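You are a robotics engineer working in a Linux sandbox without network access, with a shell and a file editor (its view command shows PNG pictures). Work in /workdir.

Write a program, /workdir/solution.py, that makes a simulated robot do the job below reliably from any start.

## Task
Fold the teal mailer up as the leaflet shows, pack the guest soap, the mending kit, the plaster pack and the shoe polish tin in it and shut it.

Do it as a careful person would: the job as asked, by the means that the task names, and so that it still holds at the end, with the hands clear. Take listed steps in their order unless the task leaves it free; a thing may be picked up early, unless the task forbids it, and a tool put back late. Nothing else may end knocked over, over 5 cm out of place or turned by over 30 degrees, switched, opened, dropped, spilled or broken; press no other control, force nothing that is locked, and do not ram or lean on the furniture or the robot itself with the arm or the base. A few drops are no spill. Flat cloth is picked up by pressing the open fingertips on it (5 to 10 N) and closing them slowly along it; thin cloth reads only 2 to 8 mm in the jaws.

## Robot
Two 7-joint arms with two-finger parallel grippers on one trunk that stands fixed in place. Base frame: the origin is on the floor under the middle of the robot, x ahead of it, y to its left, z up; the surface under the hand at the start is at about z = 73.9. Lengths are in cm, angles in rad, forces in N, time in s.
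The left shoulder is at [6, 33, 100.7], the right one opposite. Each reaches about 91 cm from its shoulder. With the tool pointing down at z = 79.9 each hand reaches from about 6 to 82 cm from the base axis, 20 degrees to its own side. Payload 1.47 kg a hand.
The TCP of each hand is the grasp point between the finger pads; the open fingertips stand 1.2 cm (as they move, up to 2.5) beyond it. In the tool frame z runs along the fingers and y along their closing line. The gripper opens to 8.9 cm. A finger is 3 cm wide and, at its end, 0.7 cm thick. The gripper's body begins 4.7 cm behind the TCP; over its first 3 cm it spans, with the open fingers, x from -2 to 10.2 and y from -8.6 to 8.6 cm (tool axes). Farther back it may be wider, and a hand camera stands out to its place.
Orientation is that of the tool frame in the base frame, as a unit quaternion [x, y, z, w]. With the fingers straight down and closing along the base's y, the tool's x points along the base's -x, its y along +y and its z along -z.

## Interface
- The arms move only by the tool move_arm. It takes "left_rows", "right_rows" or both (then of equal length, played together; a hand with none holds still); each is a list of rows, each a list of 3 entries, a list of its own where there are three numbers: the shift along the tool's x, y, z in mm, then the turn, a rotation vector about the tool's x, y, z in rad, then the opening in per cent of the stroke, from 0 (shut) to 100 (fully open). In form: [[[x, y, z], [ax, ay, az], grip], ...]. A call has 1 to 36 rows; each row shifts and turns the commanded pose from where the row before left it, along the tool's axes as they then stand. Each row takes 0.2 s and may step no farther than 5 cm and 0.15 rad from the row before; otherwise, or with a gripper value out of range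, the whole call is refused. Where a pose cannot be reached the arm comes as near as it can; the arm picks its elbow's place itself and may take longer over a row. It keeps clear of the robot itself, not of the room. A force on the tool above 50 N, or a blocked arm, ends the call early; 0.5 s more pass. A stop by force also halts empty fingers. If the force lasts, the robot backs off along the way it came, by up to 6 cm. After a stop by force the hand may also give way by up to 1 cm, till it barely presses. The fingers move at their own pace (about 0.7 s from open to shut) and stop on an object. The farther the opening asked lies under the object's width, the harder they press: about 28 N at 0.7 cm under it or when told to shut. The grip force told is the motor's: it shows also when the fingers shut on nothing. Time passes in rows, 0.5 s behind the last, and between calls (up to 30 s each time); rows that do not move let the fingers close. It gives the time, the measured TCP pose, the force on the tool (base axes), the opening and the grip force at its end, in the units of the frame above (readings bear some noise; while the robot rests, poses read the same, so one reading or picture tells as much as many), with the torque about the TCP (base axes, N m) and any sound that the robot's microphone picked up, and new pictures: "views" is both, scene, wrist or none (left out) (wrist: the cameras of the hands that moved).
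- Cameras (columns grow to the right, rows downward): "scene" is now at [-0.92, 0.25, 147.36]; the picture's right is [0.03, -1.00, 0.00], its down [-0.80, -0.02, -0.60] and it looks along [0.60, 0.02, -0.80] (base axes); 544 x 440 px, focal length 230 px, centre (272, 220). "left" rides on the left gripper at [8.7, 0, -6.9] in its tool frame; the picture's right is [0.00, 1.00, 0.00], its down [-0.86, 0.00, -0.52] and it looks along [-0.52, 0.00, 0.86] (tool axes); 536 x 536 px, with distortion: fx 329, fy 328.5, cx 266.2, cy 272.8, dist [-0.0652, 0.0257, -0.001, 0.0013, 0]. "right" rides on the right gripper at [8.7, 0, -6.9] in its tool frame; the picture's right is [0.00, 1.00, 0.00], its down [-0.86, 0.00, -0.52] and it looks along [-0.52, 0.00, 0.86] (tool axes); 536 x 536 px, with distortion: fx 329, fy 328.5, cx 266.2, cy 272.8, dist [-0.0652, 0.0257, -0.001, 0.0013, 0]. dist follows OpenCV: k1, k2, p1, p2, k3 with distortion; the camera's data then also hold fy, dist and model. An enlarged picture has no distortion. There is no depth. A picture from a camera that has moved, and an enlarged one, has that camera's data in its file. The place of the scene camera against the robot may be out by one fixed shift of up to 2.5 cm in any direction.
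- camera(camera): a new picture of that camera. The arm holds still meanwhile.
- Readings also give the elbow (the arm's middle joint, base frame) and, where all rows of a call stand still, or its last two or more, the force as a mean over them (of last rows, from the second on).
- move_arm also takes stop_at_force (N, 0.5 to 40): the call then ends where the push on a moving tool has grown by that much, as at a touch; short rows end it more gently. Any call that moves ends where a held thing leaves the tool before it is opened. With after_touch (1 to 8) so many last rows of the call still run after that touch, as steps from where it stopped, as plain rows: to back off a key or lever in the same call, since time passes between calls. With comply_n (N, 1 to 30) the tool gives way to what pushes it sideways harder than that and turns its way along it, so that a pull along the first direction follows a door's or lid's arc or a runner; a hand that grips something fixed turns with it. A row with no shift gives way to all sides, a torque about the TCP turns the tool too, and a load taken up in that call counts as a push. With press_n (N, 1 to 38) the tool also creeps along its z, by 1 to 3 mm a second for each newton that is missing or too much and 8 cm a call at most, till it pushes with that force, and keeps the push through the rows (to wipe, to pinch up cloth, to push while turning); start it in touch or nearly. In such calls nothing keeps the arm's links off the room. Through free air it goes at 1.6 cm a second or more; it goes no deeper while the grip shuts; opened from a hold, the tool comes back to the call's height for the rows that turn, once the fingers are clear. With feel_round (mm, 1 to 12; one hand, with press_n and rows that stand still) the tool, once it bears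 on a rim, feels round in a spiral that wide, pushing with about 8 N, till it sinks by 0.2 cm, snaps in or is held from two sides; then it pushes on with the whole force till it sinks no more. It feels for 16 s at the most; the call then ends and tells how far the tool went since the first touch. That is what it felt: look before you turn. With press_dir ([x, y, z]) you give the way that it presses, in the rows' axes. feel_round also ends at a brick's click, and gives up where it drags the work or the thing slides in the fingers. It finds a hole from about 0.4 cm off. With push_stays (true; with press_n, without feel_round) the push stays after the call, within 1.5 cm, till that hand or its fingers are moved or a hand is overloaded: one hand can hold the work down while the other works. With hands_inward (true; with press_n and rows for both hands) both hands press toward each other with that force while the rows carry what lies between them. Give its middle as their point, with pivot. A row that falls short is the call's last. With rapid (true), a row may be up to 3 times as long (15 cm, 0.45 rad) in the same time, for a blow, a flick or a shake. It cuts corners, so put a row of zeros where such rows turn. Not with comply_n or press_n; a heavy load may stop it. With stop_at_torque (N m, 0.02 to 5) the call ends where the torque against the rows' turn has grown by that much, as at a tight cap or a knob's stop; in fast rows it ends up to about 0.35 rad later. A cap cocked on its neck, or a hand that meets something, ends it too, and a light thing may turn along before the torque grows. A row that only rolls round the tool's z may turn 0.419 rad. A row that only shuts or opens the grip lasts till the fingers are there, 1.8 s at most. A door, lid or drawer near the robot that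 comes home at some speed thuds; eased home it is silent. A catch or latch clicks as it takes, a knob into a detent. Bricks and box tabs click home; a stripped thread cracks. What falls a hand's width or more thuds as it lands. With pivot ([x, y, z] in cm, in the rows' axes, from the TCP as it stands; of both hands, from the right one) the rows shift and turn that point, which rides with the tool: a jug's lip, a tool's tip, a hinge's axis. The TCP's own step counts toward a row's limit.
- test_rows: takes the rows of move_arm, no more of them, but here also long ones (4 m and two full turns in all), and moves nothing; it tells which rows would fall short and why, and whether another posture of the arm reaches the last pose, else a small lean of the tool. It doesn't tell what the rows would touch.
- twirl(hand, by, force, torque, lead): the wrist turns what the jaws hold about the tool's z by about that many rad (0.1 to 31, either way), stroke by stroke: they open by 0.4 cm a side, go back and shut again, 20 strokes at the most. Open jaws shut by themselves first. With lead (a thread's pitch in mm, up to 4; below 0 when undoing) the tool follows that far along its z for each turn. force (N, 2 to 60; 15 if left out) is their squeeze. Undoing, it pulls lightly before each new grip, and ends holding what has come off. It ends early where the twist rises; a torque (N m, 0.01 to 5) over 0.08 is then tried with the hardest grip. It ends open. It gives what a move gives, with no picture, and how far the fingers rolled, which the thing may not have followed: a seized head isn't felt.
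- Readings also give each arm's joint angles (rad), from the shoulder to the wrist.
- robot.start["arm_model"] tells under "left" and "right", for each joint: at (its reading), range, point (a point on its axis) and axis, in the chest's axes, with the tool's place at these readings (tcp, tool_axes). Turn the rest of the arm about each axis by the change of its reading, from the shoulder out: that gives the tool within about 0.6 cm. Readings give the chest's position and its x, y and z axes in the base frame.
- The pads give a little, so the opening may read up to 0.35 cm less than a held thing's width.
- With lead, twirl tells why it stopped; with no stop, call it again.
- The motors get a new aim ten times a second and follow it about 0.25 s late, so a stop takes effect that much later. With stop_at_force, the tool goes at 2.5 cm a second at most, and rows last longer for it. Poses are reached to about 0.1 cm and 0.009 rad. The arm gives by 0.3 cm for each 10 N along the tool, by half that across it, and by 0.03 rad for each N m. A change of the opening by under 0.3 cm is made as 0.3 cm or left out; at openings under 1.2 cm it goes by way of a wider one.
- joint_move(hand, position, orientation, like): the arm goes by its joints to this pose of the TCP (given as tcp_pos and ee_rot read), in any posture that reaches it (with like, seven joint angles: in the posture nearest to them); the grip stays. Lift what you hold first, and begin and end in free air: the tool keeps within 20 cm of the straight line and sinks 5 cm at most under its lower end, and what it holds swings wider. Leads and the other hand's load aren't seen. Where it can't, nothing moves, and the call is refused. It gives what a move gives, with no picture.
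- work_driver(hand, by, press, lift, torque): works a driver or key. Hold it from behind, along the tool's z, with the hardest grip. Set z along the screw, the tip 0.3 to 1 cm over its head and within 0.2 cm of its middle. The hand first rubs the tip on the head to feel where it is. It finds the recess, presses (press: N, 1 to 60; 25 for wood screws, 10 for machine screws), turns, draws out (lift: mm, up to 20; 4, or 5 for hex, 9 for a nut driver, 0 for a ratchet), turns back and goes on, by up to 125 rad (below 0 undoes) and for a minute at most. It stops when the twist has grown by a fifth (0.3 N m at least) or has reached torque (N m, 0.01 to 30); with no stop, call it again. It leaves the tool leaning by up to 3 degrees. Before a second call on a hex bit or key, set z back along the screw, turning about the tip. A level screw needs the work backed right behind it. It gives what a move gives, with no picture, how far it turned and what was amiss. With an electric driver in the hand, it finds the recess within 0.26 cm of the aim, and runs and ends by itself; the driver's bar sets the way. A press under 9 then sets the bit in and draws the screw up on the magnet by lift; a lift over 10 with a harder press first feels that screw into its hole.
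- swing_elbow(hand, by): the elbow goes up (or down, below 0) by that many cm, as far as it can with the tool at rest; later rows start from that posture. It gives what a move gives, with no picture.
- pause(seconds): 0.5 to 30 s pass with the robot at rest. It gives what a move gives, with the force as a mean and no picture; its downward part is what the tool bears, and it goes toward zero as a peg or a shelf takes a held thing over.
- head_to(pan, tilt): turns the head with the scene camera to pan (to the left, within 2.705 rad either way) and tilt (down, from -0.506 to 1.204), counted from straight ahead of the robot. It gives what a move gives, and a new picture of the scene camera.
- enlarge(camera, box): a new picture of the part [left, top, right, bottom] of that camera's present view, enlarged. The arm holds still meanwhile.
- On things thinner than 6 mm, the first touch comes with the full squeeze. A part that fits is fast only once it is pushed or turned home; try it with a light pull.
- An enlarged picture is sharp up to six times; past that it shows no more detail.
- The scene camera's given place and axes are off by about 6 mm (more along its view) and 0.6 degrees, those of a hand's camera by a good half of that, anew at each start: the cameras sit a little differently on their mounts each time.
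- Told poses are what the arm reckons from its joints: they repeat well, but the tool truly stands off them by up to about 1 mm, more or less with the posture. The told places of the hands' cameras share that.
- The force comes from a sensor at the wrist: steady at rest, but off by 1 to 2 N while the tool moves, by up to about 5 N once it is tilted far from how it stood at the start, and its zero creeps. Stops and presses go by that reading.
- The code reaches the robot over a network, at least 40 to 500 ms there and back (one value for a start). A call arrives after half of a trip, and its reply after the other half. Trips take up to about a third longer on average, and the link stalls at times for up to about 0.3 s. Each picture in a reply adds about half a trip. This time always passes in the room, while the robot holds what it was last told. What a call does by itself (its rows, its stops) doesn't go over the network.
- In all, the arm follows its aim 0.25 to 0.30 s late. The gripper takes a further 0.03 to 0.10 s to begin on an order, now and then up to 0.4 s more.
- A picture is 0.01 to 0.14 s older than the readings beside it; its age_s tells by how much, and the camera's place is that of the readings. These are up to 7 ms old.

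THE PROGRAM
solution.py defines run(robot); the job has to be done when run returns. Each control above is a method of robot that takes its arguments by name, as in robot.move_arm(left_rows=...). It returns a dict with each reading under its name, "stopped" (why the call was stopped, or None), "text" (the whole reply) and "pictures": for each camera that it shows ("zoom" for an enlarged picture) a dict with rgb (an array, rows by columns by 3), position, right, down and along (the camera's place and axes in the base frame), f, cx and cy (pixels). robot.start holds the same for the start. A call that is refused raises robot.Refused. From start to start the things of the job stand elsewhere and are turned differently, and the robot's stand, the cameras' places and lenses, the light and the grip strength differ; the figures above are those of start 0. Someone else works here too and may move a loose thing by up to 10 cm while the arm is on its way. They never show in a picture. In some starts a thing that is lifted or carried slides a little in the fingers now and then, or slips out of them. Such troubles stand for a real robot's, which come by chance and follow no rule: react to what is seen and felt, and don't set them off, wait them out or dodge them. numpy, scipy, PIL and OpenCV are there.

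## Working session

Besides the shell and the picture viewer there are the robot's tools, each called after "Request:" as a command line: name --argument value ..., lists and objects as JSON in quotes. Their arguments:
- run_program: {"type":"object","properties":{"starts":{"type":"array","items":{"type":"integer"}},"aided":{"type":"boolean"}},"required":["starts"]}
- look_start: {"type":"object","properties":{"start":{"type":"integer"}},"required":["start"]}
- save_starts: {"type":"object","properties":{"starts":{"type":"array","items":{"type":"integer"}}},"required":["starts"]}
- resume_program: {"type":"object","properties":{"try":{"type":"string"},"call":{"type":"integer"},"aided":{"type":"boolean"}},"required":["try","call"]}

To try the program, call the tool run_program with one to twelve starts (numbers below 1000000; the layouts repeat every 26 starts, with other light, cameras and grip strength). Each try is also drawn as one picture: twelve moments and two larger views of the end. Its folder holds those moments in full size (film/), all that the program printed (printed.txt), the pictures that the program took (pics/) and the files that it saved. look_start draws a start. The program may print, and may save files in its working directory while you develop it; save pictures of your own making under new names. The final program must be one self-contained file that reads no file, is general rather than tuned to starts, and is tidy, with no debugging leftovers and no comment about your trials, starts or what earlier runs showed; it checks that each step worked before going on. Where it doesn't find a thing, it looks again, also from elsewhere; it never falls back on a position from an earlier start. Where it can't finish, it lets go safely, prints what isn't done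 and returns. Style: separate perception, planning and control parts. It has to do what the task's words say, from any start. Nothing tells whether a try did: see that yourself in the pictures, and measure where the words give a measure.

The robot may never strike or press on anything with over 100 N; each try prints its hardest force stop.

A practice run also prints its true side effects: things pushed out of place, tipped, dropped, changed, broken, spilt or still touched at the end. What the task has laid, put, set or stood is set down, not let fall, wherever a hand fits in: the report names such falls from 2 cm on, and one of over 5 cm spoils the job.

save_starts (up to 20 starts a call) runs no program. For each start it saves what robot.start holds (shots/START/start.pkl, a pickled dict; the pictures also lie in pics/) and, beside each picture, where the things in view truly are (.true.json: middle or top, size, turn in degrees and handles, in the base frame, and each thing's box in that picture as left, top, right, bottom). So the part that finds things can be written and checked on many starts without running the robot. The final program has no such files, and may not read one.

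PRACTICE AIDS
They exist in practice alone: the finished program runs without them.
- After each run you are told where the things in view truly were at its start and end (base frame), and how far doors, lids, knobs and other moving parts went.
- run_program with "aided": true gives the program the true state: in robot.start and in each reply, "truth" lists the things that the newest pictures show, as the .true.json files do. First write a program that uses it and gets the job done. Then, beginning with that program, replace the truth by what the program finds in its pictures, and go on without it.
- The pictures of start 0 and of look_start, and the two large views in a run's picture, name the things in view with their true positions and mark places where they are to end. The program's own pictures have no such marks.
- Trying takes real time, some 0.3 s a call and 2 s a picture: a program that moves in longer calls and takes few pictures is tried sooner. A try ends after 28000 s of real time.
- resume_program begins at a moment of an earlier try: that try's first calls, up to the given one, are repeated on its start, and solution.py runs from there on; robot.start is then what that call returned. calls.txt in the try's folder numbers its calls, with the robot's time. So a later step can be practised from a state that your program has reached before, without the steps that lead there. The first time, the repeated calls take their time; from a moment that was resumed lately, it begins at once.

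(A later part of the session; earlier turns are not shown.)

```bash
cd /workdir && cat ex/lib.py; for f in e1 e2 e3 e5 e6; do echo "#### $f"; cat ex/$f.py; done; cat dev/build.sh; cat dev/devlib.py
```

```text
def park(site, h): return site.on(h).pose((-4, 26, 22), (3, 0, -60))
def front_wall(A, site):
    L, R = site.on(LEFT), site.on(RIGHT); A.notable = True
    hold = L.against('floor', (3.1, 1.5), {}, (0, 30, 0), gap=0.2, inside=True)
    def push(a, **k): return R.against('front', (-10.5, 2.6), {'front': a}, (np.interp(a, (60, 130), (-42, -36)), -3, 0), **k)
    under = push(-12)
    A.together({LEFT: [hold.shifted(UP * 6)] * 3 + [hold], RIGHT: [R.pose((-14, 8, 12), (0, -5, 0)), under.shifted(R.direction(-4, 0, 6)), under.shifted(R.direction(-3, 0, 0))]})
    A.press(LEFT, 30); A.show('hold')
    A.go(RIGHT, under, *[push(a) for a in range(0, 151, 10)], pace=STEADY, tag='f150')
    A.go(RIGHT, push(158), push(166), pace=SLOW, tag='f166')
    A.go(RIGHT, *[push(a) for a in range(145, 69, -15)], pace=2, tag='rel')
    A.folds({'front': 80}); A.notable = False
    A.ease_off(LEFT)
    A.together({RIGHT: [R.pose((-11, 6, 12), (-5, -5, 0)), park(site, RIGHT)], LEFT: [L.pose((2, 8, 12), (0, 20, 0))]})
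def grip(s, f, **k): return s.pinching('front', (-8.4, 6), f, 176, -1, **k)
def back_wall(A, site, work):
    def wing(s, f, **k): return s.on(RIGHT).pinching(('wing', RIGHT), (17.6, 10.4), f, 88, -1, **k)
    f = {'front': 81}
    A.go(LEFT, grip(site, f, width=4, back=8), grip(site, f, width=4), grip(site, f), tag='pinchF')
    air = Site(vec(46, 0, site.origin[2] + 32.75 * np.sin(np.radians(38))), 0)
    def state(a):
        k = np.clip(a / 95, 0, 1)
        return (Site(air.origin + vec(k, k, np.clip((a - 15) / 80, 0, 1)) * (work.origin - air.origin), 0),
                {'front': np.interp(a, (0, 60), (68, 78)), 'floor': np.interp(a, (0, 70), (-38, 0)), 'back': a, 'lid': min(0, 100 - a), ('wing', RIGHT): np.interp(a, (0, 40, 110), (22, 0, -8))})
    s, f = state(0)
    mid = Site((site.origin + air.origin) / 2, site.yaw / 2)
    A.together({LEFT: [grip(mid, {'front': 75, 'floor': -18}), grip(s, f)], RIGHT: [s.on(RIGHT).pose((10, 26, -3), (10, 40, 0)), wing(s, f, width=5, back=8)]}, tag='lift')
    A.go(RIGHT, wing(s, f, width=5), tag='atwing')
    A.go(RIGHT, wing(s, f, width=2), wing(s, f), wing(s, f), tag='pinchW')
    for angles in (range(10, 51, 10), range(60, 111, 10), (120, 130), (140, 150), (160,), (140, 120, 100)):
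        A.together({LEFT: [grip(*state(a)) for a in angles], RIGHT: [wing(*state(a)) for a in angles]}, pace=2, tag=f'b{angles[-1]}')
    s, f = work, {'front': 78, 'back': 80}
    A.go(RIGHT, wing(s, {**f, 'lid': 15}), wing(s, f), tag='lid')
    A.go(RIGHT, wing(s, f, width=5), wing(s, f, width=5, back=7), tag='Roff')
    A.go(RIGHT, park(work, RIGHT), tag='end')

def ears(A, site, h, f):
    S = site.on(h)
    for name, spot, aims in (('back ear', (7.6, 13.2), ((-15, -8, 50), (55, -15, 50), (165, -22, 40))), ('front ear', (-8.0, 13.2), ((-25, -8, 42), (90, 0, 42), (165, 12, 36)))):
        T = np.array(aims, float).T
        def at(a, **k): return S.against((name, h), spot, {**f, (name, h): a, 'back': np.interp(a, (0, 40, 90, 165), (70, 82, 76, 68))}, (np.interp(a, T[0], T[1]), np.interp(a, T[0], T[2]), -82), **k)
        first = at(-10, gap=1.3).shifted(UP * 0.8)
        A.go(h, first.shifted(S.direction(0, 8, 8)), first.shifted(S.direction(0, 4, 1)), first)
        A.go(h, *[at(a) for a in (*range(-10, 171, 15), 176)], pace=STEADY, tag=name + '176')
        A.go(h, *[at(a) for a in (150, 120, 90, 70)], pace=2, tag='rel')
        f[name, h] = 88; A.folds(f)
        A.go(h, A.pose[h].shifted(S.direction(0, 6, 5)))
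def flap(f, h, outer, roll): return {**f, ('outer', h): outer, ('top', h): roll / 2, ('inner', h): roll / 2}
def flap_push(site, h, f, outer, roll, lean): return site.on(h).against(('inner', h), (-0.8, 20.4), flap(f, h, outer, roll), (-4, lean, -180))
def lift_flap(A, site, h, f):
    S = site.on(h); hold = A.pose[-h]
    rolled = hold.turned(S.point(0, -9.6, 0), site.direction(h, 0, 0), 7)
    under = S.pose((-0.8, 21.4, 0.8), (-4, 38, -180))
    A.together({h: [under.shifted(S.direction(0, 4, 6)), under.shifted(S.direction(0, 3, 0))], -h: [rolled]}, tag='rolled')
    A.folds(flap(f, h, 16, 0))
    A.go(h, under, flap_push(site, h, f, 12, 0, 38), pace=STEADY)
    A.together({h: [flap_push(site, h, f, 25, 4, 38)], -h: [hold]}, pace=SLOW)
def raise_flap(A, site, h, f):
    A.go(h, *[flap_push(site, h, f, a, 8, np.interp(a, (25, 90), (38, 25))) for a in (35, 45, 55, 65, 75, 85, 90)], pace=STEADY, tag='up')
def roll_flap(A, site, h, f):
    S = site.on(h)
    def jaws(roll, lean, width, lever):
        rot, shift = panel_frames(flap(f, h, 90, roll))['inner', h]
        tool = S.rot((-4, lean, -180)); out = tool[:, 1] * np.sign(tool[:, 1] @ S.direction(0, 1, 0))
        p = Pose(site.point(*(rot @ vec(-0.8, h * (16.35 + lever), 0) + shift)) + out * (width / 2 + 0.65 * (roll < 90 - lean)), tool, width)
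        if OFFLINE: _rec[id(p)] = (p, flap(f, h, 90, roll), ('inner', h), site, 'pinching')
        return p
    A.go(h, flap_push(site, h, f, 90, 25, 18), jaws(45, 12, 1.5, 4), jaws(65, 10, 4, 3.6), jaws(85, 10, 6, 3.2), jaws(100, 10, 6, 2.8), pace=SLOW, tag='r100')
    A.go(h, jaws(115, 8, 4.5, 2.5), jaws(130, 5, 3.1, 2.4), pace=SLOW, tag='r130')
    def deep(w, z): return S.pose((-0.8, 9.75 - max(w, 0.95) / 2, z), (-4, 0, -180), w)
    A.go(h, jaws(145, 2, 2.5, 2.6), deep(2.4, 3.2), deep(2.9, 1.4), pace=.4, tag='deep')
    A.go(h, deep(2.0, 1.5), deep(1.0, 1.65), deep(0, 1.65), deep(0, 1.65), pace=.12, tag='sq')
    A.go(h, deep(0, 0.6), pace=.25, tag='down')
    A.go(h, deep(0, 1.4), pace=.4)
def front_grip(s, h, f, **k): return s.on(h).pinching('front', (-8.4, 6), f, 176, -1, **k)
def lid_grip(s, h, f, **k): return s.on(h).pinching('lid', (20.2, 5.6), f, 48, -1, **k)
def ear_grip(s, h, width=0.0, z=1.3): return s.on(h).pose((0.4, 9.24, z), (-11, 0, -180), width)
def press_top(A, site, h):
    S = site.on(h)
    def at(z): return S.pose((-0.8, 9.3, z), (-4, 0, -180))
    p = A.pose[h].opened(2.5)
    A.go(h, p, p.shifted(UP * 6.5), at(8), at(7.2))
    A.go(h, at(5.2), pace=.3, tag='top')
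    A.go(h, at(8), pace=STEADY)
def wall_grip(s, h, width=0.0, z=3.0): return s.on(h).pose((-0.8, 9.27, z), (-4, 0, -180), width)
def tuck_grip(s, h, f, **k): return s.on(h).pinching('tuck', (24.7, 3.0), f, 68, 1, **k)
def wing(A, site, h, f):
    S = site.on(h); T = np.array(((-15, 0, 58), (60, -10, 60), (175, -28, 56)), float).T
    def at(a, **k): return S.against(('wing', h), (16.6, 12.7), {**f, ('wing', h): a}, (np.interp(a, T[0], T[1]), np.interp(a, T[0], T[2]), 90), **k)
    first = at(-10, gap=1.3)
    A.go(h, first.shifted(S.direction(-4, 10, 6)), first.shifted(S.direction(0, 4, 0)), first)
    A.go(h, *[at(a) for a in (*range(-10, 171, 15), 178)], pace=STEADY, tag='wing178')
    A.go(h, *[at(a) for a in (150, 120, 90, 70)], pace=2)
    f['wing', h] = 88; A.folds(f)
    A.go(h, A.pose[h].shifted(S.direction(0, 6, 2)), tag='off')
def tuck_release(A, site, h, f): A.go(h, tuck_grip(site, h, f, width=2), tuck_grip(site, h, f, width=2, back=9), tag='tuckoff')
def tuck_fold(A, site, h, f):
    A.together({-h: [front_grip(site, -h, f, width=4, back=7), front_grip(site, -h, f, width=4), front_grip(site, -h, f)], h: [tuck_grip(site, h, f, width=8, back=9)]})
    A.go(h, tuck_grip(site, h, f, width=8), tuck_grip(site, h, f), tag='tuckgrip')
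    f['lid'] = -12
    A.go(h, *[tuck_grip(site, h, {**f, 'tuck': a}) for a in range(0, 113, 14)], pace=SLOW, tag='t112')
    A.go(h, *[tuck_grip(site, h, {**f, 'tuck': a}) for a in (95, 75, 56)], pace=STEADY); f['tuck'] = 56
    A.go(h, A.pose[h].shifted(-UP * .2))
    A.go(-h, front_grip(site, -h, f, width=3), front_grip(site, -h, f, width=3, back=6), site.on(-h).pose((-7, 22, 12), (0, 10, 0)), tag='Roff')
def on_panel(f, name, u):
    rot, shift = panel_frames(f)[name]; return rot @ vec(u, 0, 0) + shift, -rot[:, 2]
def astride(site, front, rear, v=3.0):
    d = rear - front
    return site.on(RIGHT).pose((front + rear) / 2 + (0, -v, 0), (-np.degrees(np.arctan2(d[2], d[0])), 0, 90), np.linalg.norm(d))
def closer(site, f, lid, tuck, c):
    ff = {**f, 'lid': lid, 'tuck': tuck}; spot, n = on_panel(ff, 'tuck', 21.96 + c)
    if lid >= 40: p = astride(site, spot, on_panel(ff, 'lid', 16.5)[0])
    else:
        lean = np.interp(lid + tuck, (40, 110), (-20, -2))
        fwd, up = turn((0, 1, 0), lean) @ vec(-1, 0, 0), turn((0, 1, 0), lean) @ UP
        pad = spot - min((y * fwd + z * up for y, z in ((0, 0), (.65, 0), (1.3, .85))), key=lambda p: p @ n)
        p = astride(site, pad, pad - fwd * np.interp(lid, (0, 30), (7.5, 5.8)))
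    if OFFLINE: _rec[id(p)] = (p, ff, 'tuck', site, 'against')
    return p
def close(A, site, f):
    stop = site.against('back', (8.2, 4.5), f, (22, 58, 0), gap=-0.1)
    A.go(LEFT, stop.shifted(site.direction(2, 12, 6)), stop.shifted(site.direction(1.5, 0, 0)), stop, tag='stop')
    first = closer(site, f, -14, 50, 3.6)
    A.go(RIGHT, first.shifted(site.direction(0, -10, 5)), first.shifted(UP * 3), first)
    A.go(RIGHT, *[closer(site, f, *k) for k in ((-12, 62, 3.7), (-7, 75, 3.8), (0, 85, 3.9), (15, 92, 3.9))], pace=SLOW, tag='c15')
    A.go(RIGHT, *[closer(site, f, *k) for k in ((28, 98, 3.9), (42, 106, 3.9), (52, 116, 3.9))], pace=SLOW, tag='c52')
    A.go(RIGHT, closer(site, f, 62, 116, 3.9), pace=SLOW, tag='c62')
    A.go(RIGHT, closer(site, f, 71, 106, 2.7), pace=SLOW, tag='c71')
    def rear(a): return on_panel({**f, 'lid': a}, 'lid', 16.5)[0]
    A.go(RIGHT, astride(site, vec(-6.2, 0, 6.9), rear(75)), astride(site, vec(-6.0, 0, 5.2), rear(90)), pace=.3, tag='c90')
    A.go(RIGHT, astride(site, vec(-6.0, 0, 4.6), rear(97)), pace=.2, tag='home')
    A.go(RIGHT, A.pose[RIGHT].shifted(UP * 6), pace=SLOW, tag='up')
    A.together({LEFT: [stop.shifted(site.direction(2, 2, 0)), stop.shifted(site.direction(2, 12, 8)), park(site, LEFT)], RIGHT: [park(site, RIGHT)]}, tag='end')
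#### e1
def run(robot):
    A = DevArms(robot); site = A.site(); z = site.origin[2]
    A.together({h: [park(site, h)] for h in HAND})
    if not OFFLINE:
        p = site.pose((3.5, 0, -0.1), (0, 0, 0), 6)
        A.go(LEFT, p.shifted(UP * 5), p.shifted(UP)); A.go(LEFT, p, p.shifted(site.direction(-4.5, 0, 0)), pace=SLOW)
        A.go(LEFT, A.pose[LEFT].shifted(UP * 4), tag='dragged'); site = A.site(z)
    front_wall(A, site)
    site = A.site(z)
    back_wall(A, site, Site(vec(52, 0, z), 0))
    work = Site(vec(52, 0, z), 0)
    A.go(LEFT, grip(work, {'front': 84, 'back': 75}))
    f = ears(A, work, RIGHT); f['front'] = 89
    A.go(LEFT, grip(work, f))
    side_wall(A, work, RIGHT, f)
#### e2
def run(robot):
    A = DevArms(robot); site = Site(vec(52, 0, 74 if OFFLINE else 73.9), 0); f = {'front': 84, 'back': 70}; A.folds(f)
    if OFFLINE: A.together({LEFT: [park(site, LEFT), front_grip(site, LEFT, f, back=9)], RIGHT: [park(site, RIGHT)]})
    A.pose[LEFT] = A.pose[LEFT].opened(0)
    A.go(LEFT, front_grip(site, LEFT, f))
    ears(A, site, RIGHT, f)
    f['front'] = 80; f['back'] = 70
    A.go(LEFT, front_grip(site, LEFT, f), front_grip(site, LEFT, f, width=3), front_grip(site, LEFT, f, width=3, back=6), site.pose((-4, 24, 12), (0, 20, 0)))
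    A.go(RIGHT, site.on(RIGHT).pose((-8, 18, 12), (0, 10, 0)), front_grip(site, RIGHT, f, width=4, back=6), front_grip(site, RIGHT, f, width=4), front_grip(site, RIGHT, f), tag='Rfront')
    f['front'] = 84; A.go(RIGHT, front_grip(site, RIGHT, f))
    ears(A, site, LEFT, f)
    f['front'] = 88; A.go(RIGHT, front_grip(site, RIGHT, f))
    lift_flap(A, site, LEFT, f); raise_flap(A, site, LEFT, f)
    A.go(LEFT, *[flap_push(site, LEFT, f, a, 4, 25) for a in (70, 50, 30)], pace=2, tag='flaprel'); f['outer', LEFT] = 44; A.folds(f)
    A.go(LEFT, site.pose((2, 24, 22), (0, 30, -120)), lid_grip(site, LEFT, f, width=7, back=9), lid_grip(site, LEFT, f, width=7), lid_grip(site, LEFT, f), tag='Llid')
    A.go(LEFT, lid_grip(site, LEFT, {**f, 'back': 80}), lid_grip(site, LEFT, {**f, 'back': 90}), pace=STEADY, tag='b90'); f['back'] = 90
    A.go(LEFT, A.pose[LEFT].shifted(-UP * .45), pace=.2, tag='press'); f['front'] = 81
    A.go(RIGHT, front_grip(site, RIGHT, f), front_grip(site, RIGHT, f, width=3), front_grip(site, RIGHT, f, width=3, back=6), site.on(RIGHT).pose((-7, 22, 12), (0, 10, 0)), tag='Roff')
    lift_flap(A, site, RIGHT, f); raise_flap(A, site, RIGHT, f); roll_flap(A, site, RIGHT, f)
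    A.snap(vec(52, -4, 79), 16)
#### e3
def run(robot):
    A = DevArms(robot); site = Site(vec(52.1, 0.1, 74 if OFFLINE else 73.9), 0); f = {'front': 88, 'back': 90, ('outer', LEFT): 40, **{(n, h): 86 for n in ('front ear', 'back ear') for h in HAND}}; A.folds(f)
    if OFFLINE: A.together({LEFT: [park(site, LEFT), lid_grip(site, LEFT, f, back=9)], RIGHT: [park(site, RIGHT), ear_grip(site, RIGHT, 0, 2.4)]})
    A.pose[RIGHT] = A.pose[RIGHT].opened(0)
    for z in (0.8, 0.2, -0.3): A.go(RIGHT, ear_grip(site, RIGHT, 0, z), pace=.25, tag=f'z{z}')
    f['back'] = f['front'] = 90; A.folds(f)
    p = flap_push(site, LEFT, f, 25, 4, 38)
    A.go(LEFT, site.pose((0, 27, 20), (0, 30, -150)), p.shifted(site.direction(0, 5, 6)), p.shifted(site.direction(0, 4, 0)), p)
    raise_flap(A, site, LEFT, f); roll_flap(A, site, LEFT, f); f = flap(f, LEFT, 90, 180); A.folds(f)
    if 'click' not in A.heard:
        press_top(A, site, LEFT); A.go(LEFT, wall_grip(site, LEFT, 3, 8), wall_grip(site, LEFT, 3), wall_grip(site, LEFT))
    A.heard = ''
    A.go(RIGHT, ear_grip(site, RIGHT, 0, 0.9), ear_grip(site, RIGHT, 3, 0.9), ear_grip(site, RIGHT, 3, 8).shifted(site.direction(-1, 0, 0)), tag='Roff')
    lift_flap(A, site, RIGHT, f); raise_flap(A, site, RIGHT, f); roll_flap(A, site, RIGHT, f); f = flap(f, RIGHT, 90, 180); A.folds(f)
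    if 'click' not in A.heard: press_top(A, site, RIGHT)
    A.together({h: [A.pose[h].opened(2.5), wall_grip(site, h, 2.5, 9), site.on(h).pose((-4, 22, 16), (-4, 0, -180)), park(site, h)] for h in HAND}, tag='park')
#### e5
def run(robot):
    A = DevArms(robot); site = A.site(74 if OFFLINE else 73.9); f = {'front': 90, 'back': 90, 'lid': -20, **{(n, h): 90 for n in ('front ear', 'back ear', 'outer', 'top', 'inner') for h in HAND}}; A.folds(f)
    if OFFLINE: A.together({h: [park(site, h)] for h in HAND})
    A.go(LEFT, site.pose((2, 26, 22), (0, 40, 60)))
    tuck_fold(A, site, LEFT, f)
    wing(A, site, RIGHT, f)
    A.go(RIGHT, tuck_grip(site, RIGHT, f, width=2.5, back=9), tuck_grip(site, RIGHT, f, width=2.5), tuck_grip(site, RIGHT, f).shifted(-UP * .2), tag='handover')
    tuck_release(A, site, LEFT, f)
    wing(A, site, LEFT, f); tuck_release(A, site, RIGHT, f)
    A.snap(site.point(0, 0, 10), 16)
    close(A, A.site(site.origin[2]), f)
    A.snap(site.point(0, 0, 5), 14)
#### e6
def run(robot):
    A = DevArms(robot); site = A.site(74 if OFFLINE else 73.9); f = {'front': 90, 'back': 90, 'lid': -17, 'tuck': 56, **{(n, h): 90 for n in ('wing', 'front ear', 'back ear', 'outer', 'top', 'inner') for h in HAND}}; A.folds(f)
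    if OFFLINE: A.together({h: [park(site, h), tuck_grip(site, h, f, back=9)] for h in HAND})
    close(A, site, f)
    A.snap(site.point(0, 0, 5), 14)
#!/bin/bash
# dev/build.sh [script]  -> solution.py (final build when no script is given)
cd /workdir
if [ -z "$1" ]; then cat src/*.py > solution.py; else cat src/*.py dev/devlib.py ex/lib.py "$@" > solution.py; fi
python3 -m py_compile solution.py && wc -l solution.py


# ---------------- dev only ----------------
import time as _time, os as _os, pickle as _pickle
np.set_printoptions(precision=1, suppress=True, linewidth=200)
OFFLINE = False
_NAMES = {'front wall': 'front', 'back wall': 'back', 'lid': 'lid', 'tuck flap': 'tuck'}
_SHORT = {'front': 'F', 'back': 'B', 'lid': 'LID', 'tuck': 'TUCK', 'floor': 'FL'}
for _s, _n in ((LEFT, 'left'), (RIGHT, 'right')):
    for _a, _b, _c in (('inner wall', 'inner', 'IN'), ('wall top', 'top', 'TOP'), ('outer wall', 'outer', 'OUT'), ('front ear', 'front ear', 'FE'), ('back ear', 'back ear', 'BE'), ('lid wing', 'wing', 'W')):
        _NAMES[_n + ' ' + _a] = (_b, _s); _SHORT[_b, _s] = _n[0] + _c
def truth_folds(r):
    return {_NAMES[t['name'][12:]]: t['now'] for t in r.get('truth') or [] if 'now' in t and t['name'][12:] in _NAMES}
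def fold_str(f):
    return ' '.join(sorted(f"{_SHORT[k]}={v:.0f}" for k, v in f.items() if abs(v) >= 1.5))
def truth_thing(r, name):
    return next((t for t in r.get('truth') or [] if t['name'] == name), None)
def truth_line(r):
    m = truth_thing(r, 'teal mailer')
    return (f"M{m['centre']}y{m['yaw'] + 90:.0f}t{m['tilt']} ".replace(', ', ',') if m else '') + fold_str(truth_folds(r))
def truth_site(r, z=None):
    m = truth_thing(r, 'teal mailer')
    return Site(vec(m['centre'][0], m['centre'][1], m['foot_top_z'][0] if z is None else z), wrap(m['yaw'] + 90))
def extra_text(r):
    return [l[:110] for l in r['text'].split('\n') if not l.startswith(('time_s', 'left_', 'right_', 'chest', 'head', 'stops so far', 'left joints', 'right joints'))]
class DevArms(Arms):
    def together(self, paths, pace=FAST, tag=None, **options):
        try:
            return super().together(paths, pace=pace, **options)
        finally:
            if tag or self.reply['stopped'] or extra_text(self.reply): self.show(tag or '-')
    def show(self, tag):
        r = self.reply
        print(f"{tag} t{r['time_s']:.0f}", *[f"{HAND[h][0]}F{self.force(h).round().astype(int)}w{r[HAND[h] + '_gripper_width']:.2f}".replace(' ', ',').replace(',,', ',').replace('[,', '[') for h in HAND], truth_line(r), *extra_text(r))
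    def site(self, z=None):
        return truth_site(self.reply, z)
    def snap(self, P, half=20):
        cam = self.robot.start['pictures'].get('scene') if self.robot.start.get('pictures') else None
        if cam is None:
            cam = self.__dict__.setdefault('cam', None) or self.robot.camera(camera='scene')['pictures']['scene']; self.cam = cam
        d = np.asarray(P) - cam['position']; z = d @ cam['along']
        x, y = cam['f'] * d @ cam['right'] / z + cam['cx'], cam['f'] * d @ cam['down'] / z + cam['cy']; h = half * cam['f'] / z
        return self.robot.enlarge(camera='scene', box=[int(x - h * 1.236), int(y - h), int(x + h * 1.236), int(y + h)])
    def err(self):
        print('err', *[f"{(self.measured(h).tcp - self.pose[h].tcp).round(2).tolist()}{np.degrees(Rotation.from_matrix(self.measured(h).rot @ self.pose[h].rot.T).as_rotvec()).round(1).tolist()}" for h in HAND])
    def assume(self, site=None, **k): pass
    def folds(self, f): pass
```

```bash
cd /workdir && cat dev/off.py dev/kin.py dev/tp.py; cat ex/e7.py ex/k.py | head -80
```

```text
"""offline run: python3 dev/off.py script.py X [Y yaw]"""
import sys, glob
for f in sorted(glob.glob('/workdir/src/[1-4]*.py')) + ['/workdir/dev/devlib.py', '/workdir/dev/kin.py']: exec(open(f).read())
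OFFLINE = True
ARGS = [float(a) for a in sys.argv[2:]] + [0, 0]
_rec = {}
def _wrap(name):
    old = getattr(Site, name)
    def new(self, panel, spot, folds, *a, **k):
        p = old(self, panel, spot, folds, *a, **k); _rec[id(p)] = (p, dict(folds), panel, self, name); return p
    setattr(Site, name, new)
_wrap('against'); _wrap('pinching')
class DevArms(Arms):
    def __init__(s, robot):
        super().__init__(robot); s._site = Site(vec(ARGS[0], ARGS[1], 74), ARGS[2]); s.f = {}; s.notable = False; s.touch = {h: None for h in HAND}
    def site(s, z=None): return s._site
    def snap(s, *a, **k): pass
    def show(s, tag): pass
    def press(s, *a): pass
    def err(s): pass
    def assume(s, site): s._site = site.on(LEFT)
    def folds(s, f): s.f = dict(f)
    def together(s, paths, pace=FAST, tag=None, **o):
        worst = {}
        for i in range(max(map(len, paths.values()))):
            goal = {h: [p[min(i, len(p) - 1)]] for h, p in paths.items()}; f0, s0 = dict(s.f), s._site; was = dict(s.touch)
            for h, (p,) in goal.items():
                if id(p) in _rec: _, s.f, pan, st, kind = _rec[id(p)]; s.touch[h] = (pan, kind); s._site = st.on(LEFT)
                else: s.touch[h] = None
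            steps = s._steps(goal, 1.5)
            for k, step in enumerate(steps):
                a = (k + 1) / len(steps); f = {n: f0.get(n, 0) * (1 - a) + s.f.get(n, 0) * a for n in {*f0, *s.f}}
                st = Site(s0.origin * (1 - a) + s._site.origin * a, s0.yaw * (1 - a) + s._site.yaw * a)
                for h in HAND:
                    p = step.get(h, s.pose[h]); ts = [t for t in (s.touch[h], was[h]) if t]
                    for d, part, n in card_clear(st, p, f):
                        if d > 0.6: break
                        if part == 'tip' and n in ('floor', 'table') and d > 0.15: continue
                        if n == 'table' and s.notable and h == RIGHT: continue
                        if any(n == t[0] and (part == 'tip' or t[1] == 'pinching' and part in ('finger', 'link')) for t in ts): continue
                        key = HAND[h][0] + '.' + part + '/' + nm(n)
                        if d < worst.get(key, (9,))[0]: worst[key] = (d, i)
            Arms.together(s, goal, pace=max(pace, 2))
        print(f"{tag or '-':8s}", s.robot.report(), ' '.join(f"{k}:{d:.1f}@{i}" for k, (d, i) in sorted(worst.items(), key=lambda x: x[1])[:6]))
        return 'stop_at_force' in o
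exec(open('/workdir/ex/lib.py').read()); exec(open(sys.argv[1]).read())
run(Fake())
"""offline IK + clearance. exec after the src parts."""
import pickle, numpy as np
from scipy.spatial import cKDTree
np.set_printoptions(precision=2, suppress=True, linewidth=200)
START0 = pickle.load(open('/workdir/shots/0/start.pkl','rb'))
import os
NULLGAIN=float(os.environ.get('NG',0.3))
def fk(hand, q):
    m = START0['arm_model'][HAND[hand]]; R = np.eye(3); t = vec(0,0,100.68); P=[]; A=[]
    for i in range(7):
        p = vec(*m['point'][i]); a = unit(m['axis'][i]); P.append(R@p+t); A.append(R@a)
        B = turn(a, np.degrees(q[i]-m['at'][i])); t = t + R@(p-B@p); R = R@B
    return R@vec(*m['tcp'])+t, R@np.array(m['tool_axes']).T, np.array(P), np.array(A)
RANGE = np.array(START0['arm_model']['left']['range'])
def ik(hand, q, tcp, rot, iters=12):
    q = q.copy()
    for it in range(iters):
        p,R,P,A = fk(hand,q)
        e = np.r_[(tcp-p)/30, cv2.Rodrigues(rot@R.T)[0].ravel()]
        if it>1 and np.abs(e).max()<3e-4: break
        J = np.vstack([np.cross(A,p-P).T/30, A.T])
        W = np.ones(7)
        for _ in range(2):
            Jw = J*W; Ji = Jw.T@np.linalg.inv(Jw@Jw.T+4e-4*np.eye(6)); dq = Ji@e
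            if it<2:
                g = np.zeros(7); g[:3] = np.cross(A[:3],P[3]-P[:3])@vec(0,0.25*hand,1)/30*NULLGAIN
                lim = np.maximum(0,np.abs(q-RANGE.mean(1))-(np.ptp(RANGE,axis=1)/2-0.4)); g -= np.sign(q-RANGE.mean(1))*lim*0.5
                dq += (np.eye(7)-Ji@Jw)@(g*W)
            hit = (q+dq<RANGE[:,0])|(q+dq>RANGE[:,1])
            if not hit.any(): break
            W[hit]=0
        q = np.clip(q+dq*min(1,0.3/(np.abs(dq).max()+1e-9)),RANGE[:,0],RANGE[:,1]); q[3]=max(q[3],0.42)
    p,R,P,A = fk(hand,q)
    return q, np.linalg.norm(tcp-p)+30*np.linalg.norm(cv2.Rodrigues(rot@R.T)[0]), P
def boxpts(x,y,z,d=0.6):
    g=[np.linspace(a,b,max(2,int(np.ceil((b-a)/d))+1)) for a,b in (x,y,z)]
    G=np.stack(np.meshgrid(*g,indexing='ij'),-1); m=np.ones(G.shape[:3],bool); m[1:-1,1:-1,1:-1]=False; return G[m]
def tube(a,b,r,d=0.8):
    a=vec(*a);b=vec(*b); L=np.linalg.norm(b-a); w=(b-a)/L; x=unit(np.cross(w,[.3,.5,.81])); y=np.cross(w,x)
    return np.array([a+w*s+r*(np.cos(t)*x+np.sin(t)*y) for s in np.linspace(0,L,int(L/d)+2) for t in np.linspace(0,2*np.pi,int(6.3*r/d)+3)])
_cam = boxpts((-1.3,1.3),(-1.3,1.3),(-2.7,-0.1))@turn((0,1,0),-31.2).T+vec(8.7,0,-6.9)
_body = boxpts((-3.75,3.75),(-5,5),(-15,-4.7),0.8); _body=_body*np.c_[np.where(np.abs(_body[:,1])>3,1-(np.abs(_body[:,1])-3)*0.15,1),np.ones((len(_body),2))]
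FIXED = {'body':_body,'conn':boxpts((-6,-3.7),(-1.6,1.6),(-12.5,-8.5)),'cam':np.vstack([_cam,tube((3.7,0,-12.5),(9.2,0,-8.3),0.5)]),'flange':tube((0,0,-15),(0,0,-28),4,1.2)}
_cache={}
def hand_parts(w):
    k=round(w,1)
    if k not in _cache:
        t=finger_reach(k); h=k/2
        fin=np.vstack([boxpts((-1.5,1.5),(h,h+.65),(t-4,t-1.5),.4),boxpts((-.8,.8),(h+.65,h+1.3),(t-4,t-1.5),.4)])
        tip=np.vstack([boxpts((-1.5,1.5),(h,h+.65),(t-1.5,t),.3),boxpts((-.6,.6),(h+.65,h+1.3),(t-1.5,t-.85),.3)])
        a=np.arcsin((h-.89)/5.5); piv=vec(0,3.5,-8.45); kn=turn((1,0,0),-np.degrees(a)-9.3)@(vec(0,5.1,-3.7)-piv)+piv
        pr=[(h+.2,t-4,1.6),(h+1.7,t-4.6,1.6),(h+3.0,t-5.65,1.2),(kn[1],kn[2],.7),(kn[1]*.5+2.4,kn[2]*.5-4.2,.7)]
        link=np.array([(x*(p[2]+s*(q[2]-p[2])),p[0]+s*(q[0]-p[0]),p[1]+s*(q[1]-p[1])) for p,q in zip(pr,pr[1:]) for s in np.linspace(0,1,6) for x in (-1,-.5,0,.5,1)])
        link=np.vstack([link,[(x,h+.2+s*(1.3-h-.2),t-4.4+s*(-7-t+4.4)) for s in np.linspace(0,1,8) for x in (-1.7,0,1.7)]])
        m=lambda P: np.vstack([P,P*(1,-1,1)])
        _cache[k]={**FIXED,'tip':m(tip),'finger':m(fin),'link':m(link)}
    return _cache[k]
def world_parts(pose): return {k:v@pose.rot.T+pose.tcp for k,v in hand_parts(pose.width).items()}
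def poly_dist(P2,poly):
    a=np.array(poly); b=np.roll(a,-1,0); d=b-a; r=P2[:,None]-a; t=np.clip((r*d).sum(-1)/(d*d).sum(-1),0,1)
    dist=np.linalg.norm(r-t[...,None]*d,axis=-1).min(1)
    cond=((a[:,1]>P2[:,None,1])!=(b[:,1]>P2[:,None,1]))&(P2[:,None,0]<a[:,0]+(P2[:,None,1]-a[:,1])*d[:,0]/np.where(d[:,1]==0,1e-9,d[:,1]))
    return np.where(cond.sum(1)%2==1,0,dist)
def card_clear(site,pose,folds,skip=()):
    out=[]; fr=panel_frames(folds); s=site.on(LEFT)
    for part,P in world_parts(pose).items():
        L=s.local(P); out.append((P[:,2].min()-74,part,'table'))
        for n,(R,t) in fr.items():
            if part=='tip' and n in skip: continue
            Q=(L-t)@R; near=np.abs(Q[:,2]-.15)<3
            if not near.any(): continue
            Q=Q[near]; out.append((np.hypot(poly_dist(Q[:,:2],PANELS[n].outline),Q[:,2]-.15).min()-.15,part,n))
    return sorted(out,key=lambda x:x[0])
def arm_pts(P): return np.vstack([tube(P[3],P[4],4.5,2),tube(P[4],P[6]+unit(P[4]-P[6])*5,4.5,2)])
def hands_clear(a,b,Pa=None,Pb=None):
    A=world_parts(a);B=world_parts(b)
    if Pa is not None: A['arm']=arm_pts(Pa); B['arm']=arm_pts(Pb)
    nb=np.concatenate([[k]*len(v) for k,v in B.items()]); tr=cKDTree(np.vstack(list(B.values()))); best=(99,'','')
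    for k,v in A.items():
        d,i=tr.query(v,distance_upper_bound=12); j=d.argmin()
        if d[j]<best[0]: best=(d[j],k,str(nb[i[j]]))
    return best
class Fake:
    """stands in for the robot: integrates rows, runs IK"""
    def __init__(s):
        s.start=dict(START0); s.q={h:np.array(START0['arm_model'][HAND[h]]['at']) for h in HAND}
        s.t={h:(vec(*START0[HAND[h]+'_tcp_pos']),Rotation.from_quat(START0[HAND[h]+'_ee_rot']).as_matrix(),8.88) for h in HAND}; s.P={h:fk(h,s.q[h])[2] for h in HAND}; s.reset(); s.time=0
    def reset(s): s.stat={h:dict(err=0,stretch=0,lim=9,j=0,jump=0,j6=9) for h in HAND}; s.hh=(99,'','')
    def pose(s,h): p,R,w=s.t[h]; return Pose(p+R[:,2]*finger_reach(w),R,w)
    def move_arm(s,left_rows=None,right_rows=None,**kw):
        rows={h:r for h,r in ((LEFT,left_rows),(RIGHT,right_rows)) if r}
        n=len(next(iter(rows.values()))); s.time+=n*.2+.8
        for i in range(n):
            for h,r in rows.items():
                sh,tw,g=r[i]; assert np.linalg.norm(sh)<=50 and np.linalg.norm(tw)<=.15,(sh,tw)
                p,R,w=s.t[h]; s.t[h]=(p+R@vec(*sh)/10,R@Rotation.from_rotvec(tw).as_matrix(),g*.0888)
                q,err,P=ik(h,s.q[h],*s.t[h][:2]); st=s.stat[h]; st['jump']=max(st['jump'],np.abs(q-s.q[h]).max()); s.q[h]=q; s.P[h]=P
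                st['err']=max(st['err'],err); st['j6']=min(st['j6'],q[5]); st['stretch']=max(st['stretch'],np.linalg.norm(P[4]-P[0]))
                mg=np.minimum(q-RANGE[:,0],RANGE[:,1]-q)
                if mg.min()<st['lim']: st['lim']=mg.min(); st['j']=mg.argmin()+1
            if i%2==0 or i==n-1: s.hh=min(s.hh,hands_clear(s.pose(LEFT),s.pose(RIGHT),s.P[LEFT],s.P[RIGHT]))
        r={'text':'','stopped':None,'time_s':s.time}
        for h in HAND:
            p,R,w=s.t[h]; n=HAND[h]; r.update({n+'_tcp_pos':p,n+'_ee_rot':Rotation.from_matrix(R).as_quat(),n+'_gripper_width':w,n+'_force':[0,0,0]})
        return r
    def joint_move(s,hand,position,orientation,like):
        h=LEFT if hand=='left' else RIGHT; s.t[h]=(vec(*position),Rotation.from_quat(orientation).as_matrix(),s.t[h][2]); s.q[h]=vec(*like)
        s.q[h]=ik(h,s.q[h],*s.t[h][:2],40)[0]
        return s.move_arm(**{hand+'_rows':[[[0,0,0],[0,0,0],s.t[h][2]/.0888]]})
    def report(s):
        o=' '.join(f"{HAND[h][0]}["+(f"str{st['stretch']:.1f}" if st['stretch']>58 else '')+(f" J{st['j']}:{st['lim']:.2f}" if st['lim']<.35 else '')+(f" SING{st['j6']:.2f}" if st['j6']<.35 else '')+(f" ERR{st['err']:.1f}" if st['err']>.15 else '')+(f" JUMP{st['jump']:.1f}" if st['jump']>.45 else '')+']' for h,st in s.stat.items() if st['stretch'])
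        if s.hh[0]<6: o+=f" hh{s.hh[0]:.1f}:{s.hh[1]}/{s.hh[2]}"
        s.reset(); return o.replace('l[]','').replace('r[]','').strip()
def nm(n): return n if isinstance(n,str) else n[0]+('L' if n[1]>0 else 'R')
def clear_str(site,pose,folds,skip=(),under=1.0):
    return ' '.join(f"{p}/{nm(n)}:{d:.1f}" for d,p,n in [x for x in card_clear(site,pose,folds,skip) if x[0]<under][:5])
import sys,glob,json,pickle,time
for f in sorted(glob.glob('/workdir/src/[123]*.py')): exec(open(f).read())
np.set_printoptions(precision=2, suppress=True, linewidth=200)
def things(s):
    T={}
    for f in glob.glob(f'/workdir/shots/{s}/pics/*.true.json'):
        for t in json.load(open(f))['things']: T[t['name']]=t
    return T
def start_view(s,cam='scene'): return View.of(cam,pickle.load(open(f'/workdir/shots/{s}/start.pkl','rb'))['pictures'][cam])
def file_view(f,cam=None):
    c=json.load(open(f[:-4]+'.json')); c['rgb']=cv2.imread(f)[...,::-1]; n=f.split('_')[-1][:-4]
    return View.of(cam or ('scene' if n=='zoom' else n),c)
STARTS=sorted(int(d.split('/')[-1]) for d in glob.glob('/workdir/shots/*'))
def sheet(tiles,cols,out='/tmp/m.png'):
    tiles=list(tiles); H=max(t.shape[0] for t in tiles); W=max(t.shape[1] for t in tiles)
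    tiles=[cv2.copyMakeBorder(np.ascontiguousarray(t),0,H-t.shape[0],0,W-t.shape[1],0) for t in tiles]
    while len(tiles)%cols: tiles.append(tiles[0]*0)
    cv2.imwrite(out,np.vstack([np.hstack(tiles[i:i+cols]) for i in range(0,len(tiles),cols)])[...,::-1])
def run(robot):
    A = DevArms(robot); site = A.site(); z = site.origin[2]
    A.together({h: [Site(vec(52, 0, z), 0).on(h).pose((-4, 30, 25), (0, 0, -60), 8.8)] for h in HAND})
    print(robot.test_rows(right_rows=[[[0, 900, 0], [0, 0, 0], 50]]))
    def stroke(h, spot, heading, shift, ang, depth, w=8.5, pace=1.0):
        s = A.site(z); c = s.point(6, 0, 0); h0 = wrap(s.yaw + heading + ang / 2 + 30 * h, 180) - 30 * h - ang / 2
        p = s.pose((*spot, CARD - depth), (0, 0, h0 - s.yaw), w)
        A.go(h, p.shifted(UP * 4), p.shifted(UP)); A.go(h, p, p, p, pace=SLOW); F = A.force(h)
        A.go(h, *[p.turned(c, UP, ang * k).shifted(vec(*shift, 0) * k) for k in np.linspace(0, 1, 9)[1:]], pace=pace); F2 = A.force(h)
        A.go(h, A.pose[h].shifted(UP * 4)); e = A.site(z)
        print(spot, shift, ang, 'F', F.round(), F2.round(), '-> moved', (e.point(6, 0, 0) - c)[:2], 'turned', wrap(e.yaw - s.yaw), 'slip', e.local(A.pose[h].tip)[:2] - spot)
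    stroke(RIGHT, (0, 0), 0, (0, -10), 0, .5)
    stroke(RIGHT, (0, 0), 0, (3, 0), -20, .5)
    stroke(RIGHT, (0, 12.6), 90, (0, 0), -40, .5, 6.5)
    stroke(RIGHT, (0, 19.2), 90, (0, 0), -30, .3, 6)
    stroke(RIGHT, (-8.2, 0), 0, (0, 0), -40, 1.0, 8.5)
    stroke(RIGHT, (0, -12.6), 90, (0, 0), -40, .5, 6.5, 2.0)
def run(robot):
    A = DevArms(robot); site = Site(vec(50,0,74),0); log=[]
    old=robot.move_arm
    class W:
        start=robot.start
        def move_arm(s,**k):
            r=old(**k); log.append((k,{a:b for a,b in r.items() if a not in('pictures','truth')})); return r
    A.robot=W()
    A.together({h: [site.on(h).pose((0,16,25),(0,0,-90))] for h in HAND})
    for at,aim in [((0,14,12),a) for a in [(0,0,0),(-20,0,0),(-40,0,0),(-60,0,0),(-40,20,0),(-40,40,0),(-20,40,0),(0,40,0),(0,70,0),(0,88,0),(0,88,-50),(0,88,-90),(0,88,-115),(0,88,-140),(0,60,-90),(0,35,-90),(-15,35,-90),(-30,35,-90),(-45,35,-90),(-45,10,-90),(-45,0,-90),(-20,0,-90),(0,0,-90),(0,0,0),(20,20,0),(35,20,0),(0,0,0),(0,0,90),(-30,0,90),(-30,25,90),(0,25,90),(0,0,0)]]+[((-14,14,6),a) for a in [(0,0,0),(-20,10,0),(-40,20,0),(-40,45,0),(0,45,0),(0,0,0)]]:
        try: A.together({h: [site.on(h).pose(at,aim)] for h in HAND})
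        except Setback as e: pass
    _pickle.dump((dict((a,b) for a,b in robot.start.items() if a not in('pictures','truth')),log),open('klog.pkl','wb'))
```

View /workdir/start0/pics/000_scene.png

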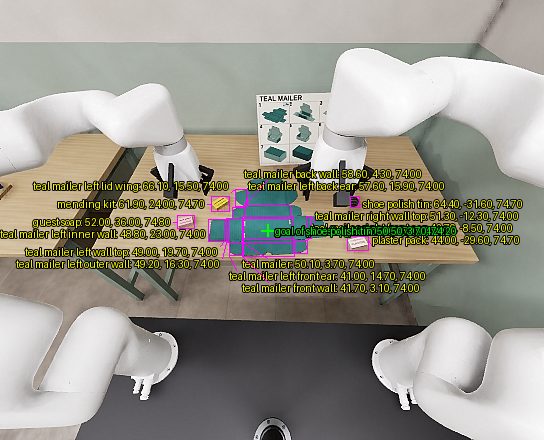

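```bash
cd /workdir && cat dev/tops.py; python3 dev/tops.py 0 1 2 3 4 5 6 7 8 9 10 11; cat shots/0/pics/000_scene.true.json | head -c 3000
```

```text
import sys,glob; sys.path.insert(0,'dev'); from rect import *
exec(open('src/10_geometry.py').read())
def things(s):
    T={}
    for f in glob.glob(f'shots/{s}/pics/*.true.json'):
        for t in json.load(open(f))['things']: T[t['name']]=t
    return T
if __name__=='__main__':
  tiles=[]; K=2.6
  for s in map(int,sys.argv[1:]):
    T=things(s); m=T['teal mailer']; z=m['foot_top_z'][0]; c=load(f'shots/{s}/pics/000_scene.png')
    X,Y=np.meshgrid(np.arange(120,15,-1/K),np.arange(75,-75,-1/K),indexing='ij')
    p=project(c,np.stack([X,Y,X*0+z],-1)).astype(np.float32); im=cv2.remap(c['rgb'][...,::-1].copy(),p[...,0],p[...,1],cv2.INTER_LINEAR)
    px=lambda P: np.c_[(75-P[:,1])*K,(120-P[:,0])*K].round().astype(int)
    S=Site(vec(*m['centre']),m['yaw']+90)
    for n,pn in PANELS.items(): cv2.polylines(im,[px(np.array([S.point(u,v,0) for u,v in pn.outline]))],True,(0,0,255) if n=='front' else (255,255,0))
    for n in ('guest soap','mending kit','plaster pack','shoe polish tin'):
        t=T[n]; S=Site(vec(*t['centre']),t['yaw']); a,b=t['size'][0]/2,t['size'][1]/2
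        cv2.polylines(im,[px(np.array([S.point(u,v,0) for u,v in ((a,b),(-a,b),(-a,-b),(a,-b))]))],True,(255,0,255))
    cv2.putText(im,str(s),(3,16),0,.6,(0,0,255),2); cv2.drawMarker(im,tuple(px(np.array([[52,0]]))[0]),(0,255,0),0,8); tiles.append(im)
  while len(tiles)%4: tiles.append(tiles[0]*0)
  cv2.imwrite('/tmp/m.png',np.vstack([np.hstack(tiles[i:i+4]) for i in range(0,len(tiles),4)]))
{"time_s": 0.0, "things": [{"name": "teal mailer", "centre": [50.1, 3.7, 74.0], "size": [19.1, 10.8, 0.3], "yaw": -86.0, "tilt": 0, "foot_top_z": [73.9, 74.2], "box": [242, 216, 293, 242]}, {"name": "guest soap", "centre": [52.0, 36.0, 74.8], "size": [5.6, 3.8, 1.8], "yaw": 112.0, "tilt": 0, "foot_top_z": [73.9, 75.7], "box": [177, 215, 194, 228]}, {"name": "teal mailer inside", "top": [50.5, 3.7, 74.2], "size": [14.7, 8.1], "yaw": -86.0}, {"name": "mending kit", "centre": [61.9, 24.0, 74.7], "size": [6.2, 4.0, 1.7], "yaw": 136.0, "tilt": 0, "foot_top_z": [73.9, 75.6], "box": [211, 196, 229, 211]}, {"name": "plaster pack", "centre": [44.0, -29.6, 74.7], "size": [6.4, 3.6, 1.7], "yaw": -74.0, "tilt": 0, "foot_top_z": [73.9, 75.6], "box": [347, 236, 368, 250]}, {"name": "shoe polish tin", "centre": [64.4, -31.6, 74.7], "size": [4.8, 4.8, 1.7], "yaw": -98.0, "tilt": 0, "foot_top_z": [73.9, 75.6], "box": [350, 196, 359, 207]}, {"name": "teal mailer left inner wall", "centre": [48.8, 23.0, 74.0], "handles": [[48.6, 25.2, 74.0]], "moves": "turns", "axis": [1.0, 0.07, 0.0], "pivot": [49.0, 20.0, 74.0], "now": 0.0, "shut_open": [90.0, 0.0], "box": [208, 219, 226, 241]}, {"name": "teal mailer left wall top", "centre": [49.0, 19.7, 74.0], "moves": "turns", "axis": [1.0, 0.07, 0.0], "pivot": [49.0, 19.3, 74.0], "now": 0.0, "shut_open": [90.0, 0.0], "box": [224, 219, 228, 241]}, {"name": "teal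 mailer left outer wall", "centre": [49.2, 16.3, 74.0], "moves": "turns", "axis": [1.0, 0.07, 0.0], "pivot": [49.5, 13.2, 74.0], "now": -0.0, "shut_open": [90.0, 0.0], "box": [226, 218, 243, 242]}, {"name": "teal mailer left front ear", "centre": [41.0, 14.7, 74.0], "handles": [[41.3, 16.5, 74.0]], "moves": "turns", "axis": [1.0, 0.07, 0.0], "pivot": [41.0, 12.3, 74.0], "now": -0.0, "shut_open": [90.0, 0.0], "box": [229, 242, 243, 255]}, {"name": "teal mailer left back ear", "centre": [57.6, 15.9, 74.0], "handles": [[57.1, 17.6, 74.0]], "moves": "turns", "axis": [1.0, 0.07, 0.0], "pivot": [58.0, 13.5, 74.0], "now": 0.0, "shut_open": [90.0, 0.0], "box": [232, 207, 244, 218]}, {"name": "teal mailer left lid wing", "centre": [66.1, 15.5, 74.0], "handles": [[67.0, 17.8, 74.0]], "moves": "turns", "axis": [1.0, 0.07, 0.0], "pivot": [66.1, 13.3, 74.0], "now": 0.0, "shut_open": [90.0, 0.0], "box": [235, 189, 247, 206]}, {"name": "teal mailer front wall", "centre": [41.7, 3.1, 74.0], "moves": "turns", "axis": [-0.07, 1.0, 0.0], "pivot": [44.7, 3.3, 74.0], "now": 0.0, "shut_open": [90.0, 0.0], "box": [242, 239, 294, 256]}, {"name": "teal mailer right front ear", "centre": [42.7, -8.5, 74.0], "handles": [[43.2, -10.3, 74.0]], "moves": "turns", "axis": [-1.0, -0.07, 0.0], "pivot": [42.3, -6.1, 74.0], "now": -0.0, "shut_open": [90.0, 0.0], "box": [293, 240, 307, 253]}, {"name": "teal mailer back wall", "centre": [58.6, 4.3, 74.0], "moves": "turns", "axis": [0.07, -1.0, 0.0], "pivot": [55.5, 4.1, 74.0], "now": -0.0, "shut_open": [90.0, 0.0], "box": [244, 205, 290, 218]}, {"name": "te
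```

View /tmp/m.png

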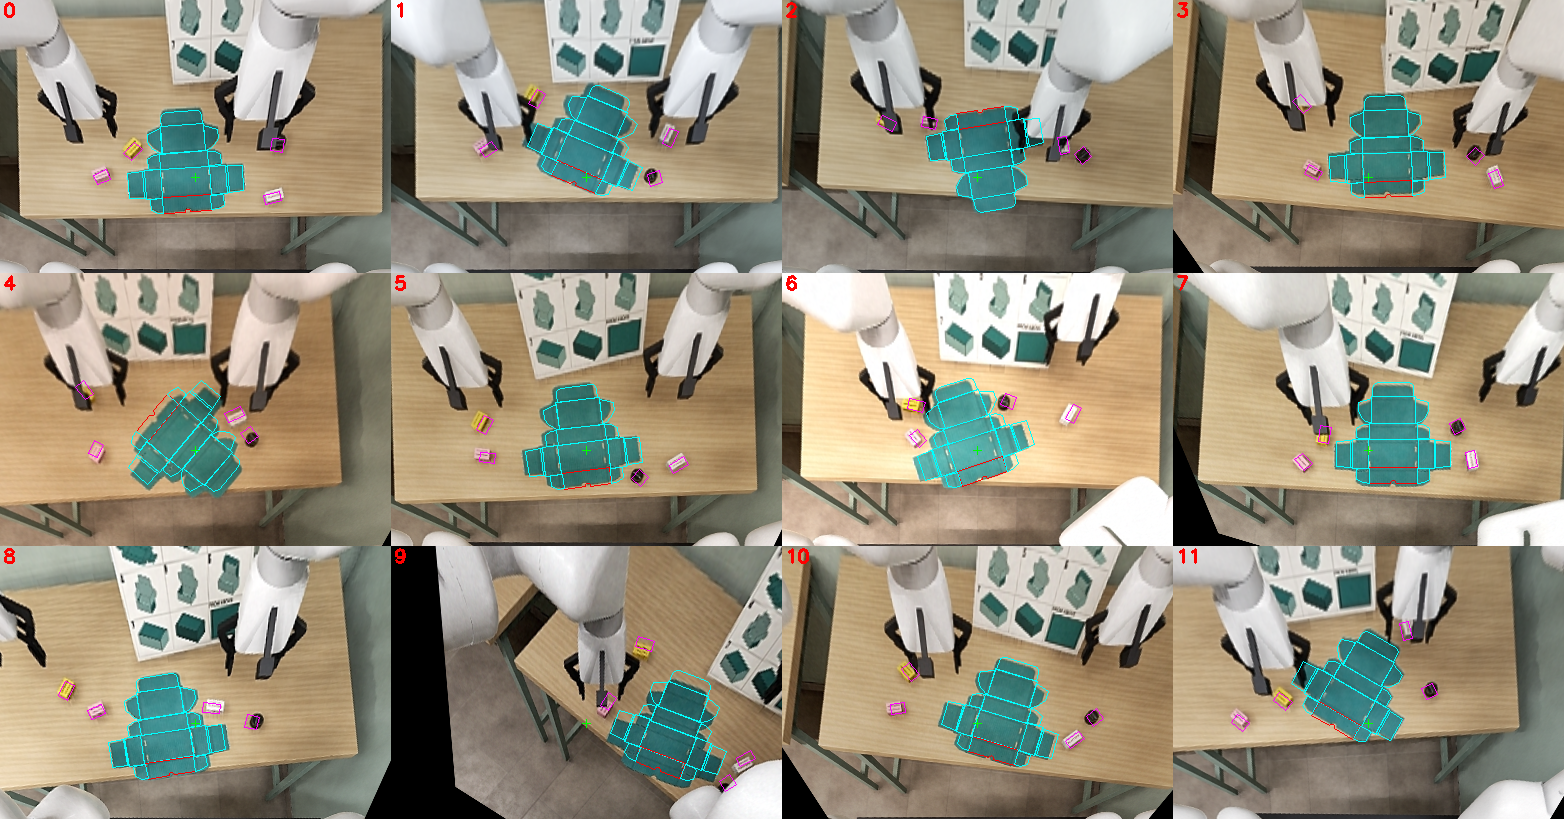

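```bash
cd /workdir && python3 dev/tops.py 12 13 14 15 16 17 18 19 20 21 22 23 24 25 35 61; python3 -c "
import cv2; im=cv2.imread('/tmp/m.png'); cv2.imwrite('/tmp/m.png',cv2.resize(im,None,fx=.85,fy=.85,interpolation=cv2.INTER_AREA))"
```

```text
(no output)
```

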